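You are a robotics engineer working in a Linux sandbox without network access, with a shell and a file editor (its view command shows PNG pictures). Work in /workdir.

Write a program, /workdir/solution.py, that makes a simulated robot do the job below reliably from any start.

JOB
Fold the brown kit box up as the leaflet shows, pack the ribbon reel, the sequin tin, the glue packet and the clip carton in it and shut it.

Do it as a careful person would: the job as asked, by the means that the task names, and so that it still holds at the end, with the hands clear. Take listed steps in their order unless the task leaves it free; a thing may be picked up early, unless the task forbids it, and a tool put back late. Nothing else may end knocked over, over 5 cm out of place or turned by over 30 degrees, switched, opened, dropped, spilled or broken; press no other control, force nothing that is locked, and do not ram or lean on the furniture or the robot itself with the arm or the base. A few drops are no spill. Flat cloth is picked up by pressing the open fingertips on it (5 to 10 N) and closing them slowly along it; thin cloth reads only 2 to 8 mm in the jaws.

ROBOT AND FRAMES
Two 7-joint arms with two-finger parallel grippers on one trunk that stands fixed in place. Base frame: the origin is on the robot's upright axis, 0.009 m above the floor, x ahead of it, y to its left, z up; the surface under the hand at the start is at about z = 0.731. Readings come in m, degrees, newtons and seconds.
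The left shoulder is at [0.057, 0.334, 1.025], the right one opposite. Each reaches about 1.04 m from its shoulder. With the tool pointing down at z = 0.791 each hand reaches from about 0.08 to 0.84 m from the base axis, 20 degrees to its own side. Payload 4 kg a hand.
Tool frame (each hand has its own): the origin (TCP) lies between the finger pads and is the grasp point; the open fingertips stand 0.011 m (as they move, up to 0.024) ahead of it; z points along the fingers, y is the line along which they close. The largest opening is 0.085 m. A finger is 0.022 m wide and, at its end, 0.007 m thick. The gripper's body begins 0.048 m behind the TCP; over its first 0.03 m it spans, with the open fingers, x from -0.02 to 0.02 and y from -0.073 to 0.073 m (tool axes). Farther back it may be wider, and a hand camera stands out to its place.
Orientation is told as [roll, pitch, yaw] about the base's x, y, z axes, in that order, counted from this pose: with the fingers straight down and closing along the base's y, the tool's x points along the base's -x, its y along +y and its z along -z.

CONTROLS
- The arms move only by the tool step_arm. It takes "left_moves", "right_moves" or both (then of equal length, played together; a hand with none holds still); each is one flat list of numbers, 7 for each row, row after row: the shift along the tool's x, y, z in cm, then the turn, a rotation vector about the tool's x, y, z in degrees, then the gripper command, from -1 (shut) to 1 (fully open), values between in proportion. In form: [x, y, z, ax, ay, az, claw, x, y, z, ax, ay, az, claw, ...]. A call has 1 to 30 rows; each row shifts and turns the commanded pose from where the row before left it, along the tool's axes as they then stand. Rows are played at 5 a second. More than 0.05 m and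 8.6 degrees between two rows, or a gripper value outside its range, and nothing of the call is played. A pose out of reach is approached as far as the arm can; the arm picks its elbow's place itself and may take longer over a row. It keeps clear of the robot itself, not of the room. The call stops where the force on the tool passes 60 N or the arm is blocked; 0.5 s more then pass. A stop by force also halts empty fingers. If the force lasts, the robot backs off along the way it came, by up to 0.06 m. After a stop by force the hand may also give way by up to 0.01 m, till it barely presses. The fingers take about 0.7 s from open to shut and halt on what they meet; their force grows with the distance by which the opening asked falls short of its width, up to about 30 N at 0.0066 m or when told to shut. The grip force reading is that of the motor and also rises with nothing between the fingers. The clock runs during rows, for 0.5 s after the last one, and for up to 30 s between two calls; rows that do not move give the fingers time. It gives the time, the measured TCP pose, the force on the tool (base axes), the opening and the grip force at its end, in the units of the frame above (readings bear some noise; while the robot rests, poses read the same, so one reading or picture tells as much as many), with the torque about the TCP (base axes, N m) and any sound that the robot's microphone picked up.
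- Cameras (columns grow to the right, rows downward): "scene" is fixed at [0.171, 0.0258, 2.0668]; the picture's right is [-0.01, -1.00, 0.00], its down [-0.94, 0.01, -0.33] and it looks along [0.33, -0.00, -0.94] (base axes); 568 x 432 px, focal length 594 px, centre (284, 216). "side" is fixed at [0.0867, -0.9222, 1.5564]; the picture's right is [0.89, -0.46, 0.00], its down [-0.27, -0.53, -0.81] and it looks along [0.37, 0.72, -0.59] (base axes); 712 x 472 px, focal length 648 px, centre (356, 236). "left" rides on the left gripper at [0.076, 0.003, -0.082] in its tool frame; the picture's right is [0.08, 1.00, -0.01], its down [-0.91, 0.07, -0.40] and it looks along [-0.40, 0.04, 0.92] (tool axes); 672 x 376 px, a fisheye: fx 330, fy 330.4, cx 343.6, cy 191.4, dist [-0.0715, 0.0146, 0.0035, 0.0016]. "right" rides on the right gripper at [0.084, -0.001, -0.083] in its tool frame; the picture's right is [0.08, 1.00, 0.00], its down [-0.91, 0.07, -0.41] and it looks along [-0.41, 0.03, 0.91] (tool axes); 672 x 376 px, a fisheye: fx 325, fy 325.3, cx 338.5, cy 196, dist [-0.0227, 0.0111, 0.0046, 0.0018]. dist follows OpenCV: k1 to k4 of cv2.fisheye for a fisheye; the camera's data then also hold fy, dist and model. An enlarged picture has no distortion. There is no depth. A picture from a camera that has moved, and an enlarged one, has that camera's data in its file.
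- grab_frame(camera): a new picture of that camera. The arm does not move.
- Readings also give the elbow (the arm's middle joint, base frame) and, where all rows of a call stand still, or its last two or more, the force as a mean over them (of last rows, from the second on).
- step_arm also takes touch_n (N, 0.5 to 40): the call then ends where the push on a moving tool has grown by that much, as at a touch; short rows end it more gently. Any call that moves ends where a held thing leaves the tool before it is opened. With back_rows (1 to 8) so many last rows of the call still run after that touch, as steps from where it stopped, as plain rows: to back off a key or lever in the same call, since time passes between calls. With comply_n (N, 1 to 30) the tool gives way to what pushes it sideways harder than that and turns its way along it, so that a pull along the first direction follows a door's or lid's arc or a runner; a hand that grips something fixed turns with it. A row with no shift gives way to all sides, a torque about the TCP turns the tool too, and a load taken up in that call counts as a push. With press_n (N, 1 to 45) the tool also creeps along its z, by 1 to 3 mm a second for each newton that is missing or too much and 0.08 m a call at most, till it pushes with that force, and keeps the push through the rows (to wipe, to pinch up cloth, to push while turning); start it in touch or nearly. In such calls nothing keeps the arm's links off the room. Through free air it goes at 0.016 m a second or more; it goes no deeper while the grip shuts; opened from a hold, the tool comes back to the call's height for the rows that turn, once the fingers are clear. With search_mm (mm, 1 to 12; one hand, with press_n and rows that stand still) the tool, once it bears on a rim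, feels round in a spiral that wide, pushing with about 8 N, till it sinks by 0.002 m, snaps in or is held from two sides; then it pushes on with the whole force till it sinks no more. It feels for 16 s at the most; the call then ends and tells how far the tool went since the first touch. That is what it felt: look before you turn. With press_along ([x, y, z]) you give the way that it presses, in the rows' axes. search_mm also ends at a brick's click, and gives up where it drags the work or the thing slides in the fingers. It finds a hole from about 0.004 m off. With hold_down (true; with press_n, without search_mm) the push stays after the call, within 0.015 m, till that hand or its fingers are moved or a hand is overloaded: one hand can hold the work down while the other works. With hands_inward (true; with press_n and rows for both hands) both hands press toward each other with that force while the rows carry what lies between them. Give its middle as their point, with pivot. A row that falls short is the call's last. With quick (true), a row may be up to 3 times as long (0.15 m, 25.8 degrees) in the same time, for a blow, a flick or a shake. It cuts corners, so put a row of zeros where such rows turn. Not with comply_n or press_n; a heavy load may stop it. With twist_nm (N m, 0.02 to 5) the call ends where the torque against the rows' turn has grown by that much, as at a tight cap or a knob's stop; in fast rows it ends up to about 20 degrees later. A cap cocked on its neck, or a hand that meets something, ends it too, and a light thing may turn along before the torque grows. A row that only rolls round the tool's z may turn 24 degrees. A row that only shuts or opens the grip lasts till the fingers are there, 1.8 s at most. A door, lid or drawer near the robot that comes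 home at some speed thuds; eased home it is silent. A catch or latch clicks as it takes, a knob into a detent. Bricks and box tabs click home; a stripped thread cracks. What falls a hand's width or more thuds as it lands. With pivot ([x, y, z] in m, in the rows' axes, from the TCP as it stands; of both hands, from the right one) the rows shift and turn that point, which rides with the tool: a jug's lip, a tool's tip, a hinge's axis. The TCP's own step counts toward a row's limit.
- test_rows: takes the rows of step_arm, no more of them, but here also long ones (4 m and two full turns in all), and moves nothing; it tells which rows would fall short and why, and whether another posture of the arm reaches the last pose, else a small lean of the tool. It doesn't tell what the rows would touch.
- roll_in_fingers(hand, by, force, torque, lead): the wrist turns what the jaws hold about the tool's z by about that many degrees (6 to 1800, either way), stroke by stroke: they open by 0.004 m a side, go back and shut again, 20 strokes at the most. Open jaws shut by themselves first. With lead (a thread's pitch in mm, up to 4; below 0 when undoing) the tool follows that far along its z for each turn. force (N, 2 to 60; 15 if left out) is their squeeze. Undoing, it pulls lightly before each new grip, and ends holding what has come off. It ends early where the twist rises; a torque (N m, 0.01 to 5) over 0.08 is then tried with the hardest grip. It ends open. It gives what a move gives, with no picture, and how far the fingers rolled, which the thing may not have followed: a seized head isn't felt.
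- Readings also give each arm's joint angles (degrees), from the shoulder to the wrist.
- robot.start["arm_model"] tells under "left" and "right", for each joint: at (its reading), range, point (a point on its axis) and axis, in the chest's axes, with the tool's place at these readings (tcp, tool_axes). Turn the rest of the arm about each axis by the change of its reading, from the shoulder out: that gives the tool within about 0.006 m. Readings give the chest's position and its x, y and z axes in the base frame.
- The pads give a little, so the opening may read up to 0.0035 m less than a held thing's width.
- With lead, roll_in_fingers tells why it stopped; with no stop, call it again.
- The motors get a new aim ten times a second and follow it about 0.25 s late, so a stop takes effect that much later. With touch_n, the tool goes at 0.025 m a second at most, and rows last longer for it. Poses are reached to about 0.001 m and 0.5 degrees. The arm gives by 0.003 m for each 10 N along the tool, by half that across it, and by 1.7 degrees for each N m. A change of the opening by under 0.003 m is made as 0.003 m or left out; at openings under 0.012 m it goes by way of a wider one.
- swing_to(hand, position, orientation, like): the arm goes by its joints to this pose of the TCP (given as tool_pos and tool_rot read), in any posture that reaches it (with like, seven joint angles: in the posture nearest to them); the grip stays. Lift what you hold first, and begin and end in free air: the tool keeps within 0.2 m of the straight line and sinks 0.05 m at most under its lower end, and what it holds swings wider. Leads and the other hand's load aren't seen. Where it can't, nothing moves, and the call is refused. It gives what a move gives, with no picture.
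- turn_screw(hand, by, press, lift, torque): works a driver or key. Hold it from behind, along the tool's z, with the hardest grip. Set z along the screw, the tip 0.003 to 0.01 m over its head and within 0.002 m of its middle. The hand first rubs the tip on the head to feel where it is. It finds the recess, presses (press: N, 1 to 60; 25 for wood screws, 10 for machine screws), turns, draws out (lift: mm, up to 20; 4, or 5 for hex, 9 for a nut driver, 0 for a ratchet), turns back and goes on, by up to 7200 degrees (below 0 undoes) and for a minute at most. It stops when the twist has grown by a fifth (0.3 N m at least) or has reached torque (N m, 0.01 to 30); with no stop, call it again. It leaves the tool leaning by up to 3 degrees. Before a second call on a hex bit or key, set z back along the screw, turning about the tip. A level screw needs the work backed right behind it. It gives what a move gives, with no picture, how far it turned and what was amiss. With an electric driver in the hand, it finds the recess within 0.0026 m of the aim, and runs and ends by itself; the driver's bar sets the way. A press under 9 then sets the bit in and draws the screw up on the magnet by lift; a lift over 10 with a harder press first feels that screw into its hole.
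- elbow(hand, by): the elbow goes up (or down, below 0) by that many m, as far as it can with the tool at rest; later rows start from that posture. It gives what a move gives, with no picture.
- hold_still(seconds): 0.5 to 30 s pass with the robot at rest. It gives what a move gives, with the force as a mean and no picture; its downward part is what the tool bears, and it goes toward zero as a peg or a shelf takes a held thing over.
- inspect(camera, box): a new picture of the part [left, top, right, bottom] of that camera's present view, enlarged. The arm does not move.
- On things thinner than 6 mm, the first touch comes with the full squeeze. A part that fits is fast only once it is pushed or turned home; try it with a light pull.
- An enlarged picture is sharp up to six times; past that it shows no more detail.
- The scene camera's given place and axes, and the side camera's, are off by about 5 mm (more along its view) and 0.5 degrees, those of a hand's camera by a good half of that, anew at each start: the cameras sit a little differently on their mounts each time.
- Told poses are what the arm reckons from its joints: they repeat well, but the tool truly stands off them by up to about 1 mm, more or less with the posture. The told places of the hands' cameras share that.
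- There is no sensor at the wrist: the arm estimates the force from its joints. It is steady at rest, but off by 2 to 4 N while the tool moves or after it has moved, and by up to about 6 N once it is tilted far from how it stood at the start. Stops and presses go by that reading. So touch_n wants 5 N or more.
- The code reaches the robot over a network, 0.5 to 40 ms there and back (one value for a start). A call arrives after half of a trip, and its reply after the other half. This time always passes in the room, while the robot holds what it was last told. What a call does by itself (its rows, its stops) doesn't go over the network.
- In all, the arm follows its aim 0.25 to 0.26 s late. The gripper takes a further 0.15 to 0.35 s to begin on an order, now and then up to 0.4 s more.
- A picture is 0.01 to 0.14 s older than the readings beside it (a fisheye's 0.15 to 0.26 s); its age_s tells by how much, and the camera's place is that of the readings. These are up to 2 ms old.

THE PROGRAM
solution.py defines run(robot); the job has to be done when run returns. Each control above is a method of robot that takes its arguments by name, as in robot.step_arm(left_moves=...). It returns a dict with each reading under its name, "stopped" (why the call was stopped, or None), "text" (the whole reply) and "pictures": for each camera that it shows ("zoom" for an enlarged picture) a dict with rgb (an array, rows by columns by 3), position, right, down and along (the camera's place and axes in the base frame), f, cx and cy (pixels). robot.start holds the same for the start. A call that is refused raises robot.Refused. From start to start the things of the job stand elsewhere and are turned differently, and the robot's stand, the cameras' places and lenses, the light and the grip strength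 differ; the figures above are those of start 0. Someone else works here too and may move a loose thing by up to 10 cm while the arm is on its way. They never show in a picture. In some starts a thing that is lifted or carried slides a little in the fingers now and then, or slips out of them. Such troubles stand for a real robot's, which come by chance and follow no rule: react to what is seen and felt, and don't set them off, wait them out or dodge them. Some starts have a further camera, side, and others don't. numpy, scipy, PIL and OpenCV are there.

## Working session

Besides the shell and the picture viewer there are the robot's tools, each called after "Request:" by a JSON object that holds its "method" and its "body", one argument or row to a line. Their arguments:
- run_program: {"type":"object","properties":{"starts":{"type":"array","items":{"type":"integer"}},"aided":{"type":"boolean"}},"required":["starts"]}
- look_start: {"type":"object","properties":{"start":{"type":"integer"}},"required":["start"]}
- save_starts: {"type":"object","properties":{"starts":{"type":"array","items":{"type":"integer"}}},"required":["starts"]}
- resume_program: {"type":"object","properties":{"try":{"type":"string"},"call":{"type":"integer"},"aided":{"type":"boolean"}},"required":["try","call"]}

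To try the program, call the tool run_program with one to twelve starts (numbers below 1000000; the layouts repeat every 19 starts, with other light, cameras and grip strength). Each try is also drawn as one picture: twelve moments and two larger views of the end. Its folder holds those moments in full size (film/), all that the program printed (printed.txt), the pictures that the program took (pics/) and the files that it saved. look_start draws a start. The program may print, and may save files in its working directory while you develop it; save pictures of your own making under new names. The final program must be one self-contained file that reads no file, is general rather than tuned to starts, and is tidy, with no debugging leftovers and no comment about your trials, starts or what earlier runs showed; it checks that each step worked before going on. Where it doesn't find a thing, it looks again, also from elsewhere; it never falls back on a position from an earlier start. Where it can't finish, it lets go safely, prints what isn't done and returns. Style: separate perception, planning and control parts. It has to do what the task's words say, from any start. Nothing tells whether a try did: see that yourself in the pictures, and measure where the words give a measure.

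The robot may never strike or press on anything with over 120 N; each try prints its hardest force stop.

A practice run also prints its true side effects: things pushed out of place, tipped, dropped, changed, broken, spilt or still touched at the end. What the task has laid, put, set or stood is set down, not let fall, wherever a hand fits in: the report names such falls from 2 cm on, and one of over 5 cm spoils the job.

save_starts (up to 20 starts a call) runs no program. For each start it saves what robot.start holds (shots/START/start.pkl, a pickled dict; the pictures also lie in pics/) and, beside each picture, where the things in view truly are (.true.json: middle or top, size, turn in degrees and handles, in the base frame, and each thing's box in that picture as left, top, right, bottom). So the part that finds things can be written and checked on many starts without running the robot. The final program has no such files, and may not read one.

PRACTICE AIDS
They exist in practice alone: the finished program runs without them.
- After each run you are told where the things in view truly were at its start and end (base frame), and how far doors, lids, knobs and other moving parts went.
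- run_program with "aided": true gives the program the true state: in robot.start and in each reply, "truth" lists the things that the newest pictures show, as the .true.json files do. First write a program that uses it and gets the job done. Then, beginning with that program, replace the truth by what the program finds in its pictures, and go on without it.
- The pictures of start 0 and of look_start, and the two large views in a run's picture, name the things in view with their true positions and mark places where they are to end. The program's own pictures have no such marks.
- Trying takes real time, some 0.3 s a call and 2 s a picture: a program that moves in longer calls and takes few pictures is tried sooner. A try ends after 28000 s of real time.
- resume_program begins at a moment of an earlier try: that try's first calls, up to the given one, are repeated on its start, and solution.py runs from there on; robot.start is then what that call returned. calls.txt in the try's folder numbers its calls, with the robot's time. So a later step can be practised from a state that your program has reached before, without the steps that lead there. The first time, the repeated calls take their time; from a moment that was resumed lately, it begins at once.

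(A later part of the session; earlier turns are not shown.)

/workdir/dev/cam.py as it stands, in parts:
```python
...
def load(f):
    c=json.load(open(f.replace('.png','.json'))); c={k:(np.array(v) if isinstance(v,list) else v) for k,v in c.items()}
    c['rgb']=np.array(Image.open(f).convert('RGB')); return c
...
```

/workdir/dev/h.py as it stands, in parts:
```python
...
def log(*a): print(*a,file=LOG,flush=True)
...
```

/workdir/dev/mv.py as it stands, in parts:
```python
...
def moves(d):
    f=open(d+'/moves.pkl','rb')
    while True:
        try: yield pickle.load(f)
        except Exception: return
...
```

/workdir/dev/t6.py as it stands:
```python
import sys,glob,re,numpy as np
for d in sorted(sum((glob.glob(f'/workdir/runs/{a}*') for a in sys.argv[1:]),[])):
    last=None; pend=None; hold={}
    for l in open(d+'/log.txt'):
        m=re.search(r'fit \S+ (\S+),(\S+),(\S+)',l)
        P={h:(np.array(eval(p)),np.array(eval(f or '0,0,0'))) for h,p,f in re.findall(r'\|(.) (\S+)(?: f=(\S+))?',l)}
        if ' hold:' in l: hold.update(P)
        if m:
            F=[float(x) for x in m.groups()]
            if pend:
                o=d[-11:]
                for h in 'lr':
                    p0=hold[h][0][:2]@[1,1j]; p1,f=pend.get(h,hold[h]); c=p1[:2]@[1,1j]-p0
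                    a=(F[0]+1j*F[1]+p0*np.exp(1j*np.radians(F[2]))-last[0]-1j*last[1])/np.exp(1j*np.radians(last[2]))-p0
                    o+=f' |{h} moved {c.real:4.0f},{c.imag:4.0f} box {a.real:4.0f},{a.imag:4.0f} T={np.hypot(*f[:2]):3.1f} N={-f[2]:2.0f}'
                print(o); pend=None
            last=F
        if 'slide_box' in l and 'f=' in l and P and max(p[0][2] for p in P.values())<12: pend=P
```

Request:
{"method": "run_program", "body": {
  "starts": [90,91,92,93,94,79,82,87],
  "aided": true
}}

```text
start 90: the program ran to its end; ended at 696 s after 374 calls; force stops 0; side effects: none; picture: runs/056_start90/film.png
truly, at the start (base frame, m): brown kit box middle [0.609, 0.018, 0.734], turned -178.0 degrees; ribbon reel middle [0.469, 0.291, 0.741], turned -111.0 degrees; brown kit box inside top [0.609, 0.016, 0.736], turned -178.0 degrees; sequin tin middle [0.599, 0.257, 0.742], turned -81.0 degrees; glue packet middle [0.536, -0.398, 0.742], turned -99.0 degrees; clip carton middle [0.656, -0.409, 0.742], turned -111.0 degrees; brown kit box right lid wing middle [0.52, -0.205, 0.734], turned to 0.0 degrees (shut 90.0, open 0.0); brown kit box right back ear middle [0.507, -0.096, 0.734], turned to 0.0 degrees (shut 90.0, open 0.0); brown kit box lid middle [0.615, -0.198, 0.734], turned to 0.0 degrees (shut 90.0, open 0.0); brown kit box back wall middle [0.612, -0.093, 0.734], turned to -0.0 degrees (shut 90.0, open 0.0); brown kit box lid flap middle [0.618, -0.299, 0.734], turned to 0.0 degrees (shut 90.0, open 0.0); brown kit box left lid wing middle [0.711, -0.199, 0.734], turned to 0.0 degrees (shut 90.0, open 0.0); brown kit box right side middle [0.503, 0.014, 0.734], turned to 0.0 degrees (shut 90.0, open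 0.0); brown kit box right front ear middle [0.5, 0.127, 0.734], turned to -0.0 degrees (shut 90.0, open 0.0); brown kit box left back ear middle [0.717, -0.089, 0.734], turned to 0.0 degrees (shut 90.0, open 0.0); brown kit box inner wall middle [0.604, 0.183, 0.734], turned to 0.0 degrees (shut 90.0, open 0.0)
truly, at the end (base frame, m): brown kit box middle [0.537, 0.005, 0.734], turned -170.0 degrees; ribbon reel middle [0.501, 0.019, 0.744], turned -81.0 degrees; brown kit box inside top [0.538, 0.003, 0.736], turned -170.0 degrees; sequin tin middle [0.563, 0.031, 0.745], turned -53.0 degrees; glue packet middle [0.516, -0.042, 0.745], turned -80.0 degrees; clip carton middle [0.577, -0.033, 0.745], turned -80.0 degrees; brown kit box wall top middle [0.523, 0.087, 0.782], turned to 92.0 degrees (shut 90.0, open 0.0); brown kit box front wall middle [0.522, 0.09, 0.758], turned to 89.4 degrees (shut 90.0, open 0.0); brown kit box inner wall middle [0.523, 0.083, 0.758], turned to 87.2 degrees (shut 90.0, open 0.0); brown kit box lid flap middle [0.524, 0.079, 0.756], turned to 84.9 degrees (shut 90.0, open 0.0); brown kit box right front ear middle [0.471, 0.078, 0.758], turned to 89.6 degrees (shut 90.0, open 0.0); brown kit box left front ear middle [0.574, 0.096, 0.758], turned to 89.6 degrees (shut 90.0, open 0.0); brown kit box lid middle [0.539, -0.002, 0.779], turned to 94.7 degrees (shut 90.0, open 0.0); brown kit box right lid wing middle [0.465, -0.013, 0.76], turned to 98.6 degrees (shut 90.0, open 0.0); brown kit box right side middle [0.457, -0.009, 0.758], turned to 89.6 degrees (shut 90.0, open 0.0); brown kit box left side middle [0.618, 0.019, 0.758], turned to 89.6 degrees (shut 90.0, open 0.0)
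truly, parts that move: brown kit box right lid wing turns from 90 (shut) to 0 (open) degrees: 0 at the start, 0 to 167 on the way, 98.6 at the end; brown kit box right back ear turns from 90 (shut) to 0 (open) degrees: 0 at the start, -6.8 to 152.2 on the way, 89.4 at the end; brown kit box lid turns from 90 (shut) to 0 (open) degrees: 0 at the start, -0.1 to 94.8 on the way, 94.7 at the end; brown kit box back wall turns from 90 (shut) to 0 (open) degrees: -0 at the start, -0.1 to 90.5 on the way, 87.6 at the end; brown kit box lid flap turns from 90 (shut) to 0 (open) degrees: 0 at the start, 0 to 109.4 on the way, 84.9 at the end; brown kit box left lid wing turns from 90 (shut) to 0 (open) degrees: 0 at the start, 0 to 164.3 on the way, 97.1 at the end; brown kit box right side turns from 90 (shut) to 0 (open) degrees: 0 at the start, 0 to 137.8 on the way, 89.6 at the end; brown kit box right front ear turns from 90 (shut) to 0 (open) degrees: -0 at the start, -6.8 to 156 on the way, 89.6 at the end
The box is folded, packed and shut.

start 91: the program ran to its end; ended at 675 s after 369 calls; force stops 0; side effects: none; picture: runs/056_start91/film.png
truly, at the start (base frame, m): brown kit box middle [0.503, 0.014, 0.737], turned 154.0 degrees; ribbon reel middle [0.41, 0.281, 0.744], turned -83.0 degrees; brown kit box inside top [0.503, 0.012, 0.738], turned 154.0 degrees; sequin tin middle [0.52, 0.28, 0.746], turned -105.0 degrees; glue packet middle [0.389, -0.439, 0.745], turned -83.0 degrees; clip carton middle [0.532, -0.38, 0.744], turned -62.0 degrees; brown kit box wall top middle [0.563, 0.138, 0.737], turned to -0.0 degrees (shut 90.0, open 0.0); brown kit box front wall middle [0.551, 0.114, 0.737], turned to -0.0 degrees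 (shut 90.0, open 0.0); brown kit box inner wall middle [0.575, 0.163, 0.737], turned to 0.0 degrees (shut 90.0, open 0.0); brown kit box right front ear middle [0.457, 0.161, 0.737], turned to -0.0 degrees (shut 90.0, open 0.0); brown kit box left front ear middle [0.647, 0.07, 0.737], turned to -0.0 degrees (shut 90.0, open 0.0); brown kit box right side middle [0.408, 0.059, 0.737], turned to 0.0 degrees (shut 90.0, open 0.0); brown kit box left lid wing middle [0.495, -0.225, 0.737], turned to 0.0 degrees (shut 90.0, open 0.0); brown kit box left back ear middle [0.551, -0.131, 0.737], turned to 0.0 degrees (shut 90.0, open 0.0); brown kit box lid middle [0.41, -0.181, 0.737], turned to 0.0 degrees (shut 90.0, open 0.0); brown kit box left side middle [0.599, -0.032, 0.737], turned to 0.0 degrees (shut 90.0, open 0.0)
truly, at the end (base frame, m): brown kit box middle [0.504, 0.037, 0.737], turned 167.0 degrees; ribbon reel middle [0.476, 0.063, 0.747], turned -53.0 degrees; brown kit box inside top [0.504, 0.035, 0.738], turned 167.0 degrees; sequin tin middle [0.538, 0.05, 0.749], turned -76.0 degrees; glue packet middle [0.467, 0.001, 0.748], turned -103.0 degrees; clip carton middle [0.525, -0.013, 0.747], turned 77.0 degrees; brown kit box wall top middle [0.522, 0.118, 0.785], turned to 91.2 degrees (shut 90.0, open 0.0); brown kit box front wall middle [0.523, 0.121, 0.761], turned to 89.4 degrees (shut 90.0, open 0.0); brown kit box inner wall middle [0.522, 0.114, 0.761], turned to 88.0 degrees (shut 90.0, open 0.0); brown kit box lid flap middle [0.521, 0.11, 0.759], turned to 85.1 degrees (shut 90.0, open 0.0); brown kit box right front ear middle [0.471, 0.129, 0.761], turned to 89.6 degrees (shut 90.0, open 0.0); brown kit box left front ear middle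 [0.574, 0.107, 0.761], turned to 89.6 degrees (shut 90.0, open 0.0); brown kit box lid middle [0.503, 0.03, 0.782], turned to 94.6 degrees (shut 90.0, open 0.0); brown kit box right lid wing middle [0.431, 0.049, 0.763], turned to 98.1 degrees (shut 90.0, open 0.0); brown kit box left lid wing middle [0.576, 0.016, 0.763], turned to 97.9 degrees (shut 90.0, open 0.0); brown kit box right side middle [0.424, 0.054, 0.761], turned to 89.6 degrees (shut 90.0, open 0.0)
truly, parts that move: brown kit box wall top turns from 90 (shut) to 0 (open) degrees: -0 at the start, -0 to 92.1 on the way, 91.2 at the end; brown kit box front wall turns from 90 (shut) to 0 (open) degrees: -0 at the start, -0.1 to 91.3 on the way, 89.4 at the end; brown kit box inner wall turns from 90 (shut) to 0 (open) degrees: 0 at the start, 0 to 118.1 on the way, 88 at the end; brown kit box right front ear turns from 90 (shut) to 0 (open) degrees: -0 at the start, -12.5 to 154.4 on the way, 89.6 at the end; brown kit box left front ear turns from 90 (shut) to 0 (open) degrees: -0 at the start, -8.5 to 154.7 on the way, 89.6 at the end; brown kit box right side turns from 90 (shut) to 0 (open) degrees: 0 at the start, 0 to 140.5 on the way, 89.6 at the end; brown kit box left lid wing turns from 90 (shut) to 0 (open) degrees: 0 at the start, 0 to 165.4 on the way, 97.9 at the end; brown kit box left back ear turns from 90 (shut) to 0 (open) degrees: 0 at the start, -8.5 to 151.5 on the way, 89.4 at the end
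The box is folded, packed and shut.

start 92: the program ran to its end; ended at 701 s after 385 calls; force stops 0; side effects: none; picture: runs/056_start92/film.png
truly, at the start (base frame, m): brown kit box middle [0.54, 0.069, 0.738], turned -167.0 degrees; ribbon reel middle [0.492, 0.365, 0.745], turned -100.0 degrees; brown kit box inside top [0.541, 0.067, 0.739], turned -167.0 degrees; sequin tin middle [0.595, 0.346, 0.747], turned -110.0 degrees; glue packet middle [0.557, -0.316, 0.747], turned -103.0 degrees; clip carton middle [0.718, -0.345, 0.746], turned -118.0 degrees; brown kit box inner wall middle [0.502, 0.23, 0.738], turned to 0.0 degrees (shut 90.0, open 0.0); brown kit box wall top middle [0.508, 0.204, 0.738], turned to -0.0 degrees (shut 90.0, open 0.0); brown kit box front wall middle [0.515, 0.177, 0.738], turned to -0.0 degrees (shut 90.0, open 0.0); brown kit box left front ear middle [0.617, 0.203, 0.738], turned to -0.0 degrees (shut 90.0, open 0.0); brown kit box right lid wing middle [0.497, -0.166, 0.738], turned to 0.0 degrees (shut 90.0, open 0.0); tumbler middle [0.471, 0.537, 0.782], turned -19.0 degrees; brown kit box lid middle [0.59, -0.141, 0.738], turned to 0.0 degrees (shut 90.0, open 0.0); brown kit box right back ear middle [0.463, -0.062, 0.738], turned to 0.0 degrees (shut 90.0, open 0.0); brown kit box lid flap middle [0.613, -0.24, 0.738], turned to 0.0 degrees (shut 90.0, open 0.0); brown kit box right front ear middle [0.412, 0.154, 0.738], turned to -0.0 degrees (shut 90.0, open 0.0)
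truly, at the end (base frame, m): brown kit box middle [0.497, 0.093, 0.738], turned -166.0 degrees; ribbon reel middle [0.461, 0.104, 0.748], turned -70.0 degrees; brown kit box inside top [0.498, 0.091, 0.739], turned -166.0 degrees; sequin tin middle [0.525, 0.119, 0.75], turned -80.0 degrees; glue packet middle [0.479, 0.044, 0.75], turned -76.0 degrees; clip carton middle [0.538, 0.058, 0.749], turned -76.0 degrees; brown kit box wall top middle [0.477, 0.174, 0.786], turned to 91.1 degrees (shut 90.0, open 0.0); brown kit box front wall middle [0.477, 0.177, 0.762], turned to 89.4 degrees (shut 90.0, open 0.0); brown kit box inner wall middle [0.478, 0.17, 0.762], turned to 88.0 degrees (shut 90.0, open 0.0); brown kit box lid flap middle [0.479, 0.166, 0.76], turned to 85.5 degrees (shut 90.0, open 0.0); brown kit box right front ear middle [0.427, 0.161, 0.762], turned to 89.6 degrees (shut 90.0, open 0.0); brown kit box left front ear middle [0.528, 0.186, 0.762], turned to 89.6 degrees (shut 90.0, open 0.0); brown kit box lid middle [0.499, 0.086, 0.783], turned to 94.3 degrees (shut 90.0, open 0.0); brown kit box right lid wing middle [0.427, 0.071, 0.764], turned to 99.8 degrees (shut 90.0, open 0.0); brown kit box right side middle [0.418, 0.073, 0.762], turned to 89.6 degrees (shut 90.0, open 0.0); brown kit box left lid wing middle [0.571, 0.107, 0.764], turned to 95.7 degrees (shut 90.0, open 0.0)
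truly, parts that move: brown kit box inner wall turns from 90 (shut) to 0 (open) degrees: 0 at the start, 0 to 122.1 on the way, 88 at the end; brown kit box wall top turns from 90 (shut) to 0 (open) degrees: -0 at the start, -0 to 92.3 on the way, 91.1 at the end; brown kit box front wall turns from 90 (shut) to 0 (open) degrees: -0 at the start, -0.1 to 93.1 on the way, 89.4 at the end; brown kit box left front ear turns from 90 (shut) to 0 (open) degrees: -0 at the start, -8.3 to 155.6 on the way, 89.6 at the end; brown kit box right lid wing turns from 90 (shut) to 0 (open) degrees: 0 at the start, 0 to 168.5 on the way, 99.8 at the end; brown kit box lid turns from 90 (shut) to 0 (open) degrees: 0 at the start, 0 to 94.3 on the way, 94.3 at the end; brown kit box right back ear turns from 90 (shut) to 0 (open) degrees: 0 at the start, -11 to 152.1 on the way, 89.4 at the end; brown kit box lid flap turns from 90 (shut) to 0 (open) degrees: 0 at the start, 0 to 108.3 on the way, 85.5 at the end
The box is folded, packed and shut.

start 93: the program ran to its end; ended at 681 s after 367 calls; force stops 0; side effects: none; picture: runs/056_start93/film.png
truly, at the start (base frame, m): brown kit box middle [0.443, 0.017, 0.743], turned 167.0 degrees; ribbon reel middle [0.374, 0.291, 0.751], turned -83.0 degrees; brown kit box inside top [0.443, 0.015, 0.745], turned 167.0 degrees; sequin tin middle [0.505, 0.226, 0.752], turned -45.0 degrees; glue packet middle [0.392, -0.389, 0.751], turned -73.0 degrees; clip carton middle [0.492, -0.356, 0.75], turned -74.0 degrees; brown kit box lid middle [0.396, -0.194, 0.743], turned to 0.0 degrees (shut 90.0, open 0.0); brown kit box back wall middle [0.419, -0.091, 0.743], turned to -0.0 degrees (shut 90.0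, open 0.0); brown kit box left lid wing middle [0.488, -0.218, 0.743], turned to 0.0 degrees (shut 90.0, open 0.0); brown kit box left back ear middle [0.522, -0.114, 0.743], turned to 0.0 degrees (shut 90.0, open 0.0); brown kit box inner wall middle [0.48, 0.178, 0.743], turned to 0.0 degrees (shut 90.0, open 0.0); brown kit box wall top middle [0.474, 0.152, 0.743], turned to -0.0 degrees (shut 90.0, open 0.0); brown kit box right front ear middle [0.365, 0.15, 0.743], turned to -0.0 degrees (shut 90.0, open 0.0); brown kit box front wall middle [0.468, 0.125, 0.743], turned to -0.0 degrees (shut 90.0, open 0.0); brown kit box right lid wing middle [0.302, -0.176, 0.743], turned to 0.0 degrees (shut 90.0, open 0.0); brown kit box lid flap middle [0.373, -0.292, 0.743], turned to 0.0 degrees (shut 90.0, open 0.0)
truly, at the end (base frame, m): brown kit box middle [0.464, 0.066, 0.743], turned 176.0 degrees; ribbon reel middle [0.431, 0.088, 0.754], turned -53.0 degrees; brown kit box inside top [0.464, 0.064, 0.745], turned 176.0 degrees; sequin tin middle [0.496, 0.084, 0.755], turned -15.0 degrees; glue packet middle [0.431, 0.025, 0.754], turned -94.0 degrees; clip carton middle [0.491, 0.02, 0.753], turned -94.0 degrees; brown kit box wall top middle [0.469, 0.149, 0.792], turned to 90.4 degrees (shut 90.0, open 0.0); brown kit box front wall middle [0.469, 0.152, 0.768], turned to 89.4 degrees (shut 90.0, open 0.0); brown kit box inner wall middle [0.469, 0.145, 0.768], turned to 88.7 degrees (shut 90.0, open 0.0); brown kit box lid flap middle [0.469, 0.141, 0.765], turned to 84.9 degrees (shut 90.0, open 0.0); brown kit box right front ear middle [0.417, 0.152, 0.768], turned to 89.6 degrees (shut 90.0, open 0.0); brown kit box left front ear middle [0.522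, 0.145, 0.768], turned to 89.6 degrees (shut 90.0, open 0.0); brown kit box lid middle [0.463, 0.059, 0.788], turned to 94.8 degrees (shut 90.0, open 0.0); brown kit box right side middle [0.382, 0.071, 0.768], turned to 89.6 degrees (shut 90.0, open 0.0); brown kit box right lid wing middle [0.389, 0.066, 0.77], turned to 97.5 degrees (shut 90.0, open 0.0); brown kit box left side middle [0.545, 0.06, 0.768], turned to 89.6 degrees (shut 90.0, open 0.0)
truly, parts that move: brown kit box lid turns from 90 (shut) to 0 (open) degrees: 0 at the start, 0 to 94.8 on the way, 94.8 at the end; brown kit box back wall turns from 90 (shut) to 0 (open) degrees: -0 at the start, -0.1 to 90.5 on the way, 87.6 at the end; brown kit box left lid wing turns from 90 (shut) to 0 (open) degrees: 0 at the start, 0 to 164.9 on the way, 97.6 at the end; brown kit box left back ear turns from 90 (shut) to 0 (open) degrees: 0 at the start, -7.6 to 151 on the way, 89.4 at the end; brown kit box inner wall turns from 90 (shut) to 0 (open) degrees: 0 at the start, 0 to 116.7 on the way, 88.7 at the end; brown kit box wall top turns from 90 (shut) to 0 (open) degrees: -0 at the start, -0.1 to 91.3 on the way, 90.4 at the end; brown kit box right front ear turns from 90 (shut) to 0 (open) degrees: -0 at the start, -12 to 154.4 on the way, 89.6 at the end; brown kit box front wall turns from 90 (shut) to 0 (open) degrees: -0 at the start, -0.1 to 91.6 on the way, 89.4 at the end
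The box is folded, packed and shut.

start 94: the program ran to its end; ended at 698 s after 386 calls; force stops 0; side effects: none; picture: runs/056_start94/film.png
truly, at the start (base frame, m): brown kit box middle [0.434, 0.099, 0.744], turned 130.0 degrees; ribbon reel middle [0.403, 0.329, 0.751], turned -93.0 degrees; brown kit box inside top [0.433, 0.098, 0.745], turned 130.0 degrees; sequin tin middle [0.537, 0.41, 0.753], turned -107.0 degrees; glue packet middle [0.438, -0.278, 0.752], turned -66.0 degrees; clip carton middle [0.544, -0.301, 0.751], turned -97.0 degrees; brown kit box right front ear middle [0.453, 0.252, 0.744], turned to 0.0 degrees (shut 90.0, open 0.0); white t-shirt middle [0.732, -0.494, 0.781], its own corners (two of the hem, then the upper outer ends) [[0.731, -0.432, 0.748], [0.736, -0.496, 0.748], [0.639, -0.536, 0.747], [0.809, -0.444, 0.748]], the middle of its top edge [0.731, -0.585, 0.75], 19% lying open; brown kit box inner wall middle [0.561, 0.205, 0.744], turned to 0.0 degrees (shut 90.0, open 0.0); brown kit box wall top middle [0.54, 0.188, 0.744], turned to -0.0 degrees (shut 90.0, open 0.0); laundry tray middle [0.727, -0.494, 0.771], turned -89.0 degrees; brown kit box front wall middle [0.519, 0.17, 0.744], turned to -0.0 degrees (shut 90.0, open 0.0); brown kit box left lid wing middle [0.328, -0.115, 0.744], turned to 0.0 degrees (shut 90.0, open 0.0); brown kit box left back ear middle [0.418, -0.053, 0.744], turned to 0.0 degrees (shut 90.0, open 0.0); brown kit box right side middle [0.367, 0.18, 0.744], turned to 0.0 degrees (shut 90.0, open 0.0); brown kit box left front ear middle [0.588, 0.09, 0.744], turned to -0.0 degrees (shut 90.0, open 0.0)
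truly, at the end (base frame, m): brown kit box middle [0.465, 0.153, 0.744], turned 178.0 degrees; ribbon reel middle [0.432, 0.174, 0.754], turned -64.0 degrees; brown kit box inside top [0.465, 0.151, 0.745], turned 178.0 degrees; sequin tin middle [0.496, 0.173, 0.756], turned -78.0 degrees; glue packet middle [0.435, 0.111, 0.755], turned -91.0 degrees; clip carton middle [0.495, 0.109, 0.754], turned -91.0 degrees; brown kit box wall top middle [0.467, 0.236, 0.792], turned to 91.8 degrees (shut 90.0, open 0.0); brown kit box front wall middle [0.467, 0.24, 0.768], turned to 89.4 degrees (shut 90.0, open 0.0); brown kit box inner wall middle [0.467, 0.232, 0.768], turned to 87.3 degrees (shut 90.0, open 0.0); brown kit box lid flap middle [0.467, 0.228, 0.766], turned to 85.0 degrees (shut 90.0, open 0.0); brown kit box right front ear middle [0.415, 0.237, 0.768], turned to 89.6 degrees (shut 90.0, open 0.0); brown kit box left front ear middle [0.52, 0.235, 0.768], turned to 89.6 degrees (shut 90.0, open 0.0); brown kit box lid middle [0.465, 0.146, 0.788], turned to 94.7 degrees (shut 90.0, open 0.0); brown kit box right side middle [0.383, 0.155, 0.768], turned to 89.6 degrees (shut 90.0, open 0.0); brown kit box right lid wing middle [0.39, 0.15, 0.77], turned to 97.5 degrees (shut 90.0, open 0.0); brown kit box left lid wing middle [0.539, 0.146, 0.77], turned to 98.4 degrees (shut 90.0, open 0.0)
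truly, parts that move: brown kit box right front ear turns from 90 (shut) to 0 (open) degrees: 0 at the start, -11.9 to 154.6 on the way, 89.6 at the end; brown kit box inner wall turns from 90 (shut) to 0 (open) degrees: 0 at the start, 0 to 117 on the way, 87.3 at the end; brown kit box wall top turns from 90 (shut) to 0 (open) degrees: -0 at the start, -0.1 to 92.9 on the way, 91.8 at the end; brown kit box front wall turns from 90 (shut) to 0 (open) degrees: -0 at the start, -0.1 to 92.2 on the way, 89.4 at the end; brown kit box left lid wing turns from 90 (shut) to 0 (open) degrees: 0 at the start, 0 to 166.3 on the way, 98.4 at the end; brown kit box left back ear turns from 90 (shut) to 0 (open) degrees: 0 at the start, -9.5 to 150.9 on the way, 89.4 at the end; brown kit box right side turns from 90 (shut) to 0 (open) degrees: 0 at the start, 0 to 140.2 on the way, 89.6 at the end; brown kit box left front ear turns from 90 (shut) to 0 (open) degrees: -0 at the start, -9.5 to 155.3 on the way, 89.6 at the end
The box is folded, packed and shut.

start 79: the program ran to its end; ended at 714 s after 383 calls; force stops 0; side effects: none; picture: runs/056_start79/film.png
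truly, at the start (base frame, m): brown kit box middle [0.509, 0.063, 0.738], turned -179.0 degrees; ribbon reel middle [0.453, 0.348, 0.746], turned -100.0 degrees; brown kit box inside top [0.509, 0.062, 0.739], turned -179.0 degrees; sequin tin middle [0.614, 0.291, 0.746], turned -102.0 degrees; glue packet middle [0.398, -0.414, 0.747], turned -72.0 degrees; clip carton middle [0.515, -0.374, 0.745], turned -87.0 degrees; brown kit box lid flap middle [0.516, -0.254, 0.738], turned to 0.0 degrees (shut 90.0, open 0.0); brown kit box lid middle [0.514, -0.153, 0.738], turned to 0.0 degrees (shut 90.0, open 0.0); brown kit box right lid wing middle [0.418, -0.158, 0.738], turned to 0.0 degrees (shut 90.0, open 0.0); brown kit box right front ear middle [0.401, 0.173, 0.738], turned to -0.0 degrees (shut 90.0, open 0.0); brown kit box left lid wing middle [0.609, -0.154, 0.738], turned to 0.0 degrees (shut 90.0, open 0.0); brown kit box front wall middle [0.506, 0.174, 0.738], turned to -0.0 degrees (shut 90.0, open 0.0); brown kit box wall top middle [0.505, 0.202, 0.738], turned to -0.0 degrees (shut 90.0, open 0.0); brown kit box right side middle [0.403, 0.061, 0.738], turned to 0.0 degrees (shut 90.0, open 0.0); brown kit box inner wall middle [0.505, 0.228, 0.738], turned to 0.0 degrees (shut 90.0, open 0.0); brown kit box back wall middle [0.511, -0.047, 0.738], turned to -0.0 degrees (shut 90.0, open 0.0)
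truly, at the end (base frame, m): brown kit box middle [0.506, 0.076, 0.738], turned 172.0 degrees; ribbon reel middle [0.476, 0.101, 0.749], turned -72.0 degrees; brown kit box inside top [0.505, 0.074, 0.739], turned 172.0 degrees; glue packet middle [0.471, 0.041, 0.75], turned -99.0 degrees; clip carton middle [0.531, 0.031, 0.748], turned -98.0 degrees; brown kit box wall top middle [0.517, 0.159, 0.786], turned to 91.6 degrees (shut 90.0, open 0.0); brown kit box front wall middle [0.518, 0.162, 0.762], turned to 89.4 degrees (shut 90.0, open 0.0); brown kit box inner wall middle [0.517, 0.155, 0.762], turned to 87.5 degrees (shut 90.0, open 0.0); brown kit box lid flap middle [0.516, 0.151, 0.759], turned to 85.2 degrees (shut 90.0, open 0.0); brown kit box right front ear middle [0.465, 0.166, 0.762], turned to 89.6 degrees (shut 90.0, open 0.0); brown kit box lid middle [0.505, 0.069, 0.782], turned to 94.5 degrees (shut 90.0, open 0.0); brown kit box left lid wing middle [0.579, 0.061, 0.764], turned to 98.2 degrees (shut 90.0, open 0.0); brown kit box left side middle [0.586, 0.065, 0.762], turned to 89.6 degrees (shut 90.0, open 0.0); brown kit box right lid wing middle [0.431, 0.082, 0.764], turned to 98.1 degrees (shut 90.0, open 0.0); brown kit box right side middle [0.425, 0.088, 0.762], turned to 89.6 degrees (shut 90.0, open 0.0); brown kit box back wall middle [0.493, -0.011, 0.762], turned to 87.8 degrees (shut 90.0, open 0.0)
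truly, parts that move: brown kit box lid flap turns from 90 (shut) to 0 (open) degrees: 0 at the start, 0 to 108 on the way, 85.2 at the end; brown kit box lid turns from 90 (shut) to 0 (open) degrees: 0 at the start, -0.1 to 94.5 on the way, 94.5 at the end; brown kit box right lid wing turns from 90 (shut) to 0 (open) degrees: 0 at the start, 0 to 165.6 on the way, 98.1 at the end; brown kit box right front ear turns from 90 (shut) to 0 (open) degrees: -0 at the start, -8.6 to 154.4 on the way, 89.6 at the end; brown kit box left lid wing turns from 90 (shut) to 0 (open) degrees: 0 at the start, 0 to 166.1 on the way, 98.2 at the end; brown kit box front wall turns from 90 (shut) to 0 (open) degrees: -0 at the start, -0.1 to 92.9 on the way, 89.4 at the end; brown kit box wall top turns from 90 (shut) to 0 (open) degrees: -0 at the start, -0.1 to 92.8 on the way, 91.6 at the end; brown kit box right side turns from 90 (shut) to 0 (open) degrees: 0 at the start, 0 to 138.6 on the way, 89.6 at the end
The box is folded, packed and shut.

start 82: the program ran to its end; ended at 690 s after 381 calls; force stops 0; side effects: none; picture: runs/056_start82/film.png
truly, at the start (base frame, m): brown kit box middle [0.571, 0.144, 0.742], turned 169.0 degrees; ribbon reel middle [0.495, 0.44, 0.749], turned -92.0 degrees; brown kit box inside top [0.571, 0.142, 0.743], turned 169.0 degrees; sequin tin middle [0.611, 0.382, 0.75], turned -69.0 degrees; glue packet middle [0.43, -0.262, 0.75], turned -115.0 degrees; clip carton middle [0.603, -0.318, 0.749], turned -106.0 degrees; brown kit box inner wall middle [0.603, 0.306, 0.742], turned to 0.0 degrees (shut 90.0, open 0.0); brown kit box lid flap middle [0.51, -0.167, 0.742], turned to 0.0 degrees (shut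 90.0, open 0.0); brown kit box wall top middle [0.597, 0.28, 0.742], turned to -0.0 degrees (shut 90.0, open 0.0); brown kit box lid middle [0.53, -0.068, 0.742], turned to 0.0 degrees (shut 90.0, open 0.0); brown kit box right front ear middle [0.489, 0.275, 0.742], turned to -0.0 degrees (shut 90.0, open 0.0); brown kit box front wall middle [0.592, 0.253, 0.742], turned to -0.0 degrees (shut 90.0, open 0.0); brown kit box left lid wing middle [0.623, -0.09, 0.742], turned to 0.0 degrees (shut 90.0, open 0.0); brown kit box right lid wing middle [0.435, -0.053, 0.742], turned to 0.0 degrees (shut 90.0, open 0.0); brown kit box back wall middle [0.55, 0.035, 0.742], turned to -0.0 degrees (shut 90.0, open 0.0); brown kit box left back ear middle [0.653, 0.016, 0.742], turned to 0.0 degrees (shut 90.0, open 0.0)
truly, at the end (base frame, m): brown kit box middle [0.503, 0.129, 0.742], turned 177.0 degrees; ribbon reel middle [0.47, 0.151, 0.752], turned -64.0 degrees; brown kit box inside top [0.503, 0.128, 0.743], turned 177.0 degrees; sequin tin middle [0.534, 0.147, 0.753], turned -39.0 degrees; glue packet middle [0.472, 0.088, 0.753], turned -92.0 degrees; clip carton middle [0.531, 0.084, 0.752], turned -93.0 degrees; brown kit box wall top middle [0.507, 0.213, 0.79], turned to 91.1 degrees (shut 90.0, open 0.0); brown kit box front wall middle [0.507, 0.216, 0.766], turned to 89.4 degrees (shut 90.0, open 0.0); brown kit box inner wall middle [0.506, 0.209, 0.766], turned to 88.0 degrees (shut 90.0, open 0.0); brown kit box lid flap middle [0.506, 0.204, 0.764], turned to 84.9 degrees (shut 90.0, open 0.0); brown kit box right front ear middle [0.454, 0.215, 0.766], turned to 89.6 degrees (shut 90.0, open 0.0); brown kit box left front ear middle [0.559, 0.21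, 0.766], turned to 89.6 degrees (shut 90.0, open 0.0); brown kit box lid middle [0.502, 0.122, 0.786], turned to 94.8 degrees (shut 90.0, open 0.0); brown kit box right lid wing middle [0.428, 0.128, 0.768], turned to 98.6 degrees (shut 90.0, open 0.0); brown kit box right side middle [0.421, 0.133, 0.766], turned to 89.6 degrees (shut 90.0, open 0.0); brown kit box left side middle [0.584, 0.125, 0.766], turned to 89.6 degrees (shut 90.0, open 0.0)
truly, parts that move: brown kit box inner wall turns from 90 (shut) to 0 (open) degrees: 0 at the start, 0 to 118.4 on the way, 88 at the end; brown kit box lid flap turns from 90 (shut) to 0 (open) degrees: 0 at the start, 0 to 108.3 on the way, 84.9 at the end; brown kit box wall top turns from 90 (shut) to 0 (open) degrees: -0 at the start, -0 to 92.2 on the way, 91.1 at the end; brown kit box lid turns from 90 (shut) to 0 (open) degrees: 0 at the start, -0.1 to 94.8 on the way, 94.8 at the end; brown kit box right front ear turns from 90 (shut) to 0 (open) degrees: -0 at the start, -11.8 to 153.9 on the way, 89.6 at the end; brown kit box front wall turns from 90 (shut) to 0 (open) degrees: -0 at the start, -0.1 to 91.8 on the way, 89.4 at the end; brown kit box left lid wing turns from 90 (shut) to 0 (open) degrees: 0 at the start, 0 to 163.4 on the way, 96.6 at the end; brown kit box right lid wing turns from 90 (shut) to 0 (open) degrees: 0 at the start, 0 to 166.7 on the way, 98.6 at the end
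The box is folded, packed and shut.

start 87: the program ran to its end; ended at 723 s after 400 calls; force stops 0; side effects: none; picture: runs/056_start87/film.png
truly, at the start (base frame, m): brown kit box middle [0.513, 0.107, 0.736], turned -178.0 degrees; ribbon reel middle [0.486, 0.347, 0.744], turned -60.0 degrees; brown kit box inside top [0.513, 0.105, 0.738], turned -178.0 degrees; sequin tin middle [0.589, 0.344, 0.744], turned -87.0 degrees; glue packet middle [0.527, -0.273, 0.745], turned -79.0 degrees; clip carton middle [0.693, -0.331, 0.744], turned -130.0 degrees; brown kit box wall top middle [0.507, 0.245, 0.736], turned to -0.0 degrees (shut 90.0, open 0.0); brown kit box inner wall middle [0.506, 0.272, 0.736], turned to 0.0 degrees (shut 90.0, open 0.0); brown kit box front wall middle [0.509, 0.218, 0.736], turned to -0.0 degrees (shut 90.0, open 0.0); brown kit box right front ear middle [0.403, 0.215, 0.736], turned to -0.0 degrees (shut 90.0, open 0.0); brown kit box lid middle [0.521, -0.109, 0.736], turned to 0.0 degrees (shut 90.0, open 0.0); brown kit box lid flap middle [0.525, -0.21, 0.736], turned to 0.0 degrees (shut 90.0, open 0.0); brown kit box left front ear middle [0.614, 0.224, 0.736], turned to -0.0 degrees (shut 90.0, open 0.0); brown kit box left lid wing middle [0.617, -0.108, 0.736], turned to 0.0 degrees (shut 90.0, open 0.0); brown kit box right lid wing middle [0.426, -0.116, 0.736], turned to 0.0 degrees (shut 90.0, open 0.0); brown kit box right side middle [0.407, 0.103, 0.736], turned to 0.0 degrees (shut 90.0, open 0.0)
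truly, at the end (base frame, m): brown kit box middle [0.509, 0.112, 0.736], turned -171.0 degrees; ribbon reel middle [0.473, 0.129, 0.747], turned -31.0 degrees; brown kit box inside top [0.509, 0.111, 0.738], turned -171.0 degrees; sequin tin middle [0.536, 0.139, 0.747], turned -57.0 degrees; glue packet middle [0.487, 0.066, 0.748], turned -81.0 degrees; clip carton middle [0.547, 0.073, 0.747], turned -81.0 degrees; brown kit box wall top middle [0.496, 0.195, 0.784], turned to 92.0 degrees (shut 90.0, open 0.0); brown kit box front wall middle [0.495, 0.198, 0.76], turned to 89.4 degrees (shut 90.0, open 0.0); brown kit box inner wall middle [0.496, 0.191, 0.76], turned to 87.1 degrees (shut 90.0, open 0.0); brown kit box lid flap middle [0.497, 0.187, 0.758], turned to 85.3 degrees (shut 90.0, open 0.0); brown kit box right front ear middle [0.444, 0.187, 0.76], turned to 89.6 degrees (shut 90.0, open 0.0); brown kit box left front ear middle [0.547, 0.203, 0.76], turned to 89.6 degrees (shut 90.0, open 0.0); brown kit box lid middle [0.51, 0.106, 0.781], turned to 94.4 degrees (shut 90.0, open 0.0); brown kit box right lid wing middle [0.436, 0.096, 0.762], turned to 98.0 degrees (shut 90.0, open 0.0); brown kit box right side middle [0.428, 0.1, 0.76], turned to 89.6 degrees (shut 90.0, open 0.0); brown kit box left lid wing middle [0.583, 0.12, 0.762], turned to 97.6 degrees (shut 90.0, open 0.0)
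truly, parts that move: brown kit box wall top turns from 90 (shut) to 0 (open) degrees: -0 at the start, -0 to 93.2 on the way, 92 at the end; brown kit box inner wall turns from 90 (shut) to 0 (open) degrees: 0 at the start, 0 to 119.7 on the way, 87.1 at the end; brown kit box front wall turns from 90 (shut) to 0 (open) degrees: -0 at the start, -0.1 to 92 on the way, 89.4 at the end; brown kit box right front ear turns from 90 (shut) to 0 (open) degrees: -0 at the start, -11.8 to 153.7 on the way, 89.6 at the end; brown kit box lid turns from 90 (shut) to 0 (open) degrees: 0 at the start, -0.1 to 94.4 on the way, 94.4 at the end; brown kit box lid flap turns from 90 (shut) to 0 (open) degrees: 0 at the start, 0 to 109.5 on the way, 85.3 at the end; brown kit box left front ear turns from 90 (shut) to 0 (open) degrees: -0 at the start, -9.8 to 156 on the way, 89.6 at the end; brown kit box left lid wing turns from 90 (shut) to 0 (open) degrees: 0 at the start, 0 to 165.2 on the way, 97.6 at the end
The box is folded, packed and shut.
```

View /workdir/runs/056_start92/film.png

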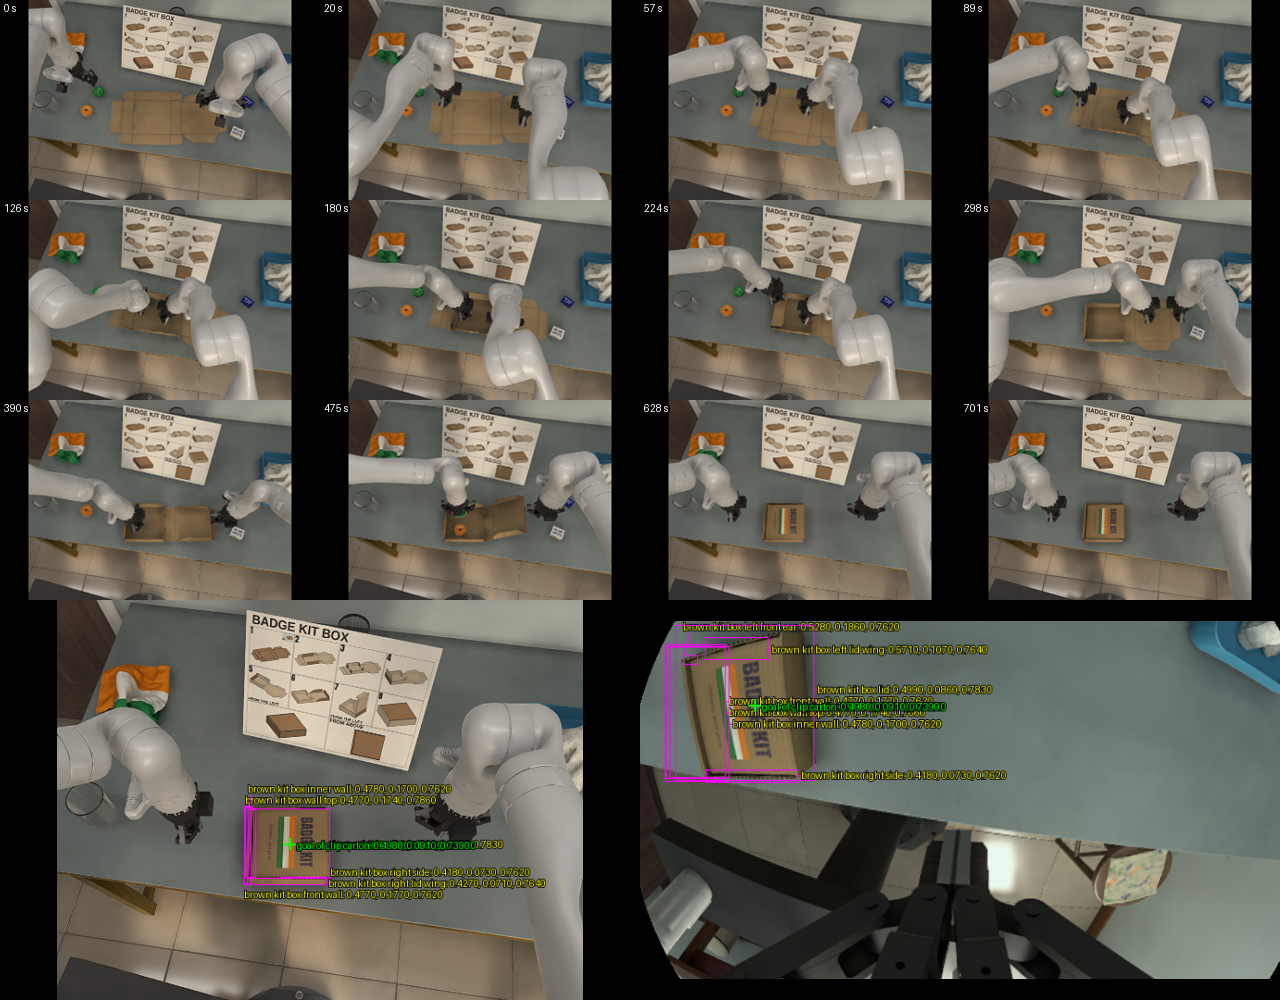

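```bash
cd /workdir && cp -r src old/src_056; python3 dev/t6.py 056; for d in runs/056*; do echo $d $(grep -c 'FAILED\|STOP\|SHORT' $d/log.txt) $(grep -h ': none' $d/log.txt | wc -l) $(tail -1 $d/log.txt); done; grep -h 'STOP\|SHORT' runs/056*/log.txt | grep -v feel_table | cut -c1-160
```

```text
056_start79 |l moved  -13,   4 box  -11,   3 T=7.0 N=19 |r moved   -6,   3 box   -6,   3 T=4.2 N= 7
056_start79 |l moved   24,   5 box   13,   6 T=6.1 N=12 |r moved  -39,  14 box  -22,   9 T=8.9 N=17
056_start79 |l moved   11,   1 box    5,   1 T=8.1 N=14 |r moved  -18,   4 box   -9,   2 T=9.5 N=16
056_start79 |l moved    5,  -0 box    2,   0 T=8.0 N=15 |r moved   -8,   1 box   -3,   0 T=10.0 N=16
056_start82 |l moved  -42, -38 box  -36, -34 T=7.1 N=17 |r moved  -46, -38 box  -40, -34 T=7.1 N=20
056_start82 |l moved   -6,  -4 box   -6,  -4 T=7.2 N=16 |r moved   -6,  -4 box   -6,  -4 T=6.7 N=17
056_start82 |l moved  -31,   1 box  -19,   3 T=9.1 N=17 |r moved   13,   5 box   10,   4 T=5.4 N=13
056_start82 |l moved  -11,   1 box   -4,   1 T=9.0 N=15 |r moved    3,   0 box    3,   1 T=6.3 N=14
056_start87 |l moved   43, -20 box   24, -13 T=8.6 N=15 |r moved  -60,   0 box  -43,  -3 T=10.3 N=20
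056_start87 |l moved   19,  -2 box   11,  -1 T=9.2 N=18 |r moved  -18,   0 box  -13,  -0 T=9.1 N=16
056_start87 |l moved    9,   0 box    6,  -0 T=11.4 N=18 |r moved   -5,  -0 box   -4,   0 T=9.0 N=14
056_start87 |l moved  -55,  -4 box  -36,   3 T=6.3 N=11 |r moved   78,  33 box   54,  19 T=7.8 N=12
056_start87 |l moved  -20,   1 box  -11,   1 T=8.2 N=12 |r moved   26,   4 box   17,   3 T=8.9 N=13
056_start87 |l moved   -9,   1 box   -5,   0 T=9.0 N=14 |r moved   10,   1 box    6,   1 T=8.2 N=15
056_start90 |l moved  -72, -44 box  -56, -38 T=9.5 N=16 |r moved   -8, -37 box  -11, -33 T=4.5 N=13
056_start90 |l moved  -18,  -3 box  -12,  -3 T=9.5 N=12 |r moved    1,  -4 box    1,  -3 T=3.2 N=10
056_start90 |l moved   -5,  33 box   -5,  30 T=6.0 N=15 |r moved  -25,  33 box  -21,  30 T=10.3 N=21
056_start91 |l moved  -33, -18 box  -28, -16 T=6.4 N=17 |r moved  -17, -18 box  -16, -16 T=5.7 N= 9
056_start91 |l moved   -6,  -2 box   -5,  -2 T=6.3 N=14 |r moved   -2,  -2 box   -2,  -2 T=5.0 N= 8
056_start91 |l moved   27,  29 box   25,  26 T=5.8 N= 8 |r moved   63,  31 box   53,  28 T=6.3 N=11
056_start91 |l moved    2,   2 box    2,   2 T=2.2 N= 7 |r moved   11,   2 box    8,   2 T=5.0 N=15
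056_start92 |l moved   16,  -5 box    8,  -4 T=7.3 N=14 |r moved  -24,  -3 box  -15,  -3 T=8.5 N=16
056_start92 |l moved    6,  -1 box    3,  -1 T=10.2 N=16 |r moved   -8,  -0 box   -5,  -0 T=8.1 N=16
056_start92 |l moved  -52,  31 box  -42,  27 T=6.3 N=16 |r moved  -15,  32 box  -15,  28 T=6.0 N=13
056_start92 |l moved  -11,   5 box   -8,   4 T=6.4 N=17 |r moved   -1,   4 box   -2,   4 T=5.4 N= 7
056_start93 |l moved  -26, -61 box  -24, -55 T=6.3 N=14 |r moved  -54, -64 box  -47, -56 T=8.5 N=23
056_start93 |l moved   -2,  -6 box   -1,  -6 T=5.0 N=13 |r moved   -8,  -8 box   -6,  -7 T=7.1 N=15
056_start93 |l moved   20, 119 box   22, 106 T=2.8 N=12 |r moved   82, 133 box   71, 116 T=6.4 N=10
056_start93 |l moved   -0,  12 box    1,  10 T=2.2 N= 9 |r moved   16,  11 box   13,  10 T=5.8 N=11
056_start94 |l moved   10,  11 box   16,  10 T=2.8 N= 8 |r moved   82,  25 box   61,  16 T=7.8 N=14
056_start94 |l moved   -7,   1 box   -2,   1 T=4.1 N= 9 |r moved   35,   3 box   25,   3 T=7.6 N=17
056_start94 |l moved   -4,   0 box   -2,   0 T=5.1 N=10 |r moved   10,  -0 box    7,   0 T=8.0 N=15
056_start94 |l moved  -29,  51 box  -21,  47 T=5.0 N=12 |r moved   73,  73 box   50,  58 T=5.1 N=10
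056_start94 |l moved   -6,   7 box   -4,   6 T=4.2 N= 9 |r moved   26,   8 box   18,   7 T=6.3 N=15
056_start94 |l moved   -1,   0 box   -1,   1 T=5.0 N=11 |r moved    7,   1 box    5,   1 T=8.2 N=16
runs/056_start79 1 0 later [('lid flap', 85.2), ('lid', 94.5)]
runs/056_start82 2 0 later [('lid flap', 84.9), ('lid', 94.8)]
runs/056_start87 2 0 later [('lid flap', 85.3), ('lid', 94.4)]
runs/056_start90 2 0 later [('lid flap', 84.9), ('lid', 94.7)]
runs/056_start91 1 0 later [('lid flap', 85.1), ('lid', 94.6)]
runs/056_start92 2 0 later [('lid flap', 85.5), ('lid', 94.3)]
runs/056_start93 1 0 later [('lid flap', 84.9), ('lid', 94.8)]
runs/056_start94 1 0 later [('lid flap', 85.0), ('lid', 94.7)]
#254 put:380 |l -10.4,173.7,30.4 w=46.7 g=0 STOP in row 9 (left hand): the held thing left the tool; the co
#316 put:380 |r -44.1,-376.8,31.7 w=39.7 g=0 STOP in row 3 (right hand): the held thing left the tool; the c
#359 tuck_flap:444 |l -2,137,86 |r -2.0,-51.6,44.9 w=78.3 g=0 STOP in row 3 (right hand): the held thing left the tool; the c
#302 put:380 |r 151.8,-165.6,65.5 w=40.3 g=0 STOP in row 21 (right hand): the held thing left the tool; the 
```

```bash
cd /workdir && grep -h -B3 -A6 'put:.*held thing' runs/056*/log.txt | grep -v 'fit\|overview' | cut -c1-125; cat dev/mv.py | head -12; python3 - <<'E'
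import pickle,glob,re
for d in sorted(glob.glob('/workdir/runs/05[456]*')):
    f=open(d+'/moves.pkl','rb'); M={}
    while True:
        try: n,a,r=pickle.load(f); M[n]=r
        except Exception: break
    o=[]
    for l in open(d+'/log.txt'):
        m=re.match(r'#(\d+) put:(375|380) \|(.)',l)
        if m:
            n=int(m[1]); h={'l':'left','r':'right'}[m[3]]; o.append('%s%.0f%s'%(m[3],M[n-1][h+'_grip_force'],'*' if 'held' in l else ''))
    print(d[-11:],*o)
E
```

```text
  #250 left ribbon reel: 496.2,438.1,-90.0,48.7,48.7 err 1.2,-1.9,0.0,-3.3,-3.3
#251 pick:359 |l -20.8,319.8,2.4 w=64.0 g=0
#252 pick:361 |l -20.6,319.3,2.7 w=51.5 g=4
#254 put:380 |l -10.4,173.7,30.4 w=46.7 g=0 STOP in row 9 (left hand): the held thing left the tool; the co
  #256 scene ribbon reel: 497.0,359.0,-90.0,55.4,51.4 err -1.0,-6.0,0.0,3.4,-0.6
  #256 scene sequin tin: 607.0,376.0,45.0,50.9,45.2 err -4.0,-6.0,0.0,4.9,-0.8
  #256 scene glue packet: 430.4,-261.3,64.7,48.1,39.9 err 0.4,0.7,-0.3,1.1,1.9
  #256 scene clip carton: 599.8,-315.5,74.1,55.0,41.0 err -3.2,2.5,0.1,1.0,6.0
--
#313 pick:359 |r -44.1,-376.5,3.7 w=54.4 g=0
#314 pick:361 |r -43.5,-376.7,3.6 w=39.0 g=0
#315 pick:361 |r -43.6,-376.8,4.4 w=34.9 g=27
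#316 put:380 |r -44.1,-376.8,31.7 w=39.7 g=0 STOP in row 3 (right hand): the held thing left the tool; the c
  #318 scene glue packet: 526.6,-272.1,-78.7,46.5,35.5 err -0.4,0.9,0.3,-0.5,-1.5
  #318 scene clip carton: 688.3,-326.8,50.2,57.5,46.0 err -4.7,4.2,0.2,0.5,9.0
#319 pick:348 |l -0,248,215
#320 pick:349 |r -43,-405,215 w=51.8 g=0
--
#299 pick:359 |r -43.4,-405.2,4.0 w=58.3 g=0
#300 pick:361 |r -42.9,-405.3,4.6 w=43.6 g=0
#301 pick:361 |r -42.9,-405.3,4.4 w=41.9 g=5
#302 put:380 |r 151.8,-165.6,65.5 w=40.3 g=0 STOP in row 21 (right hand): the held thing left the tool; the 
  #304 scene glue packet: 699.8,-91.1,-76.0,54.8,43.1 err -1.2,-0.1,0.0,1.8,0.1
  #304 scene clip carton: 712.9,-341.2,61.7,53.7,44.5 err -5.1,3.8,-0.3,0.7,9.5
#305 pick:348 |l -1,252,214
#306 pick:349 |r 151,-253,216 w=58.9 g=0
import pickle,numpy as np
np.set_printoptions(precision=1,suppress=True,linewidth=200)
def moves(d):
    f=open(d+'/moves.pkl','rb')
    while True:
        try: yield pickle.load(f)
        except Exception: return
exec(''.join(open('/workdir/src/'+f).read() for f in('a_base.py','b_box.py')))
def swivel(r,h):
    line=wrist(hand_state(r,h))-SHOULDER[h]; line/=np.linalg.norm(line); e=1000*np.array(r[h+'_elbow'])-SHOULDER[h]
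    out=SIDE[h]*np.cross(UP,line); out/=np.linalg.norm(out); up=UP-line*line[2]; up/=np.linalg.norm(up)
    return np.degrees(np.arctan2(e@out,e@up))
/054_start1 l18 l21 r7 r16
/054_start2 l22 l16 r10 r10 r13
/054_start7 l32 l18 r6 r6
/054_start9 l20 l17 r14 r14 r14
055_start57 l14 l14 r10 r11 r7
055_start60 l19 l17 r7 r7 r5 l17 l18
055_start61 l16 l19 r6 r6 r7
055_start63 l19
055_start65 l20 l20 r10 r9 r21 l19 l20
055_start67 l20 l19* l19 r12 r12 r11 l20 l19
055_start68 l19 l20 r5 r5 r10 l20 l19
055_start69 l21* l18 l18 r9 r9 r10
056_start79 l20 l20 r11 r10 r13
056_start82 l20* l20 l18 r17 r18 r18
056_start87 l20 l20 r27* r13 r14 r7
056_start90 l18 l17 r5 r6 r17
056_start91 l17 l15 r12 r12 r12 r12
056_start92 l17 l17 r5* r12 r15
056_start93 l17 l18 r15 r14 r6
056_start94 l18 l18 r15 r15 r5
```

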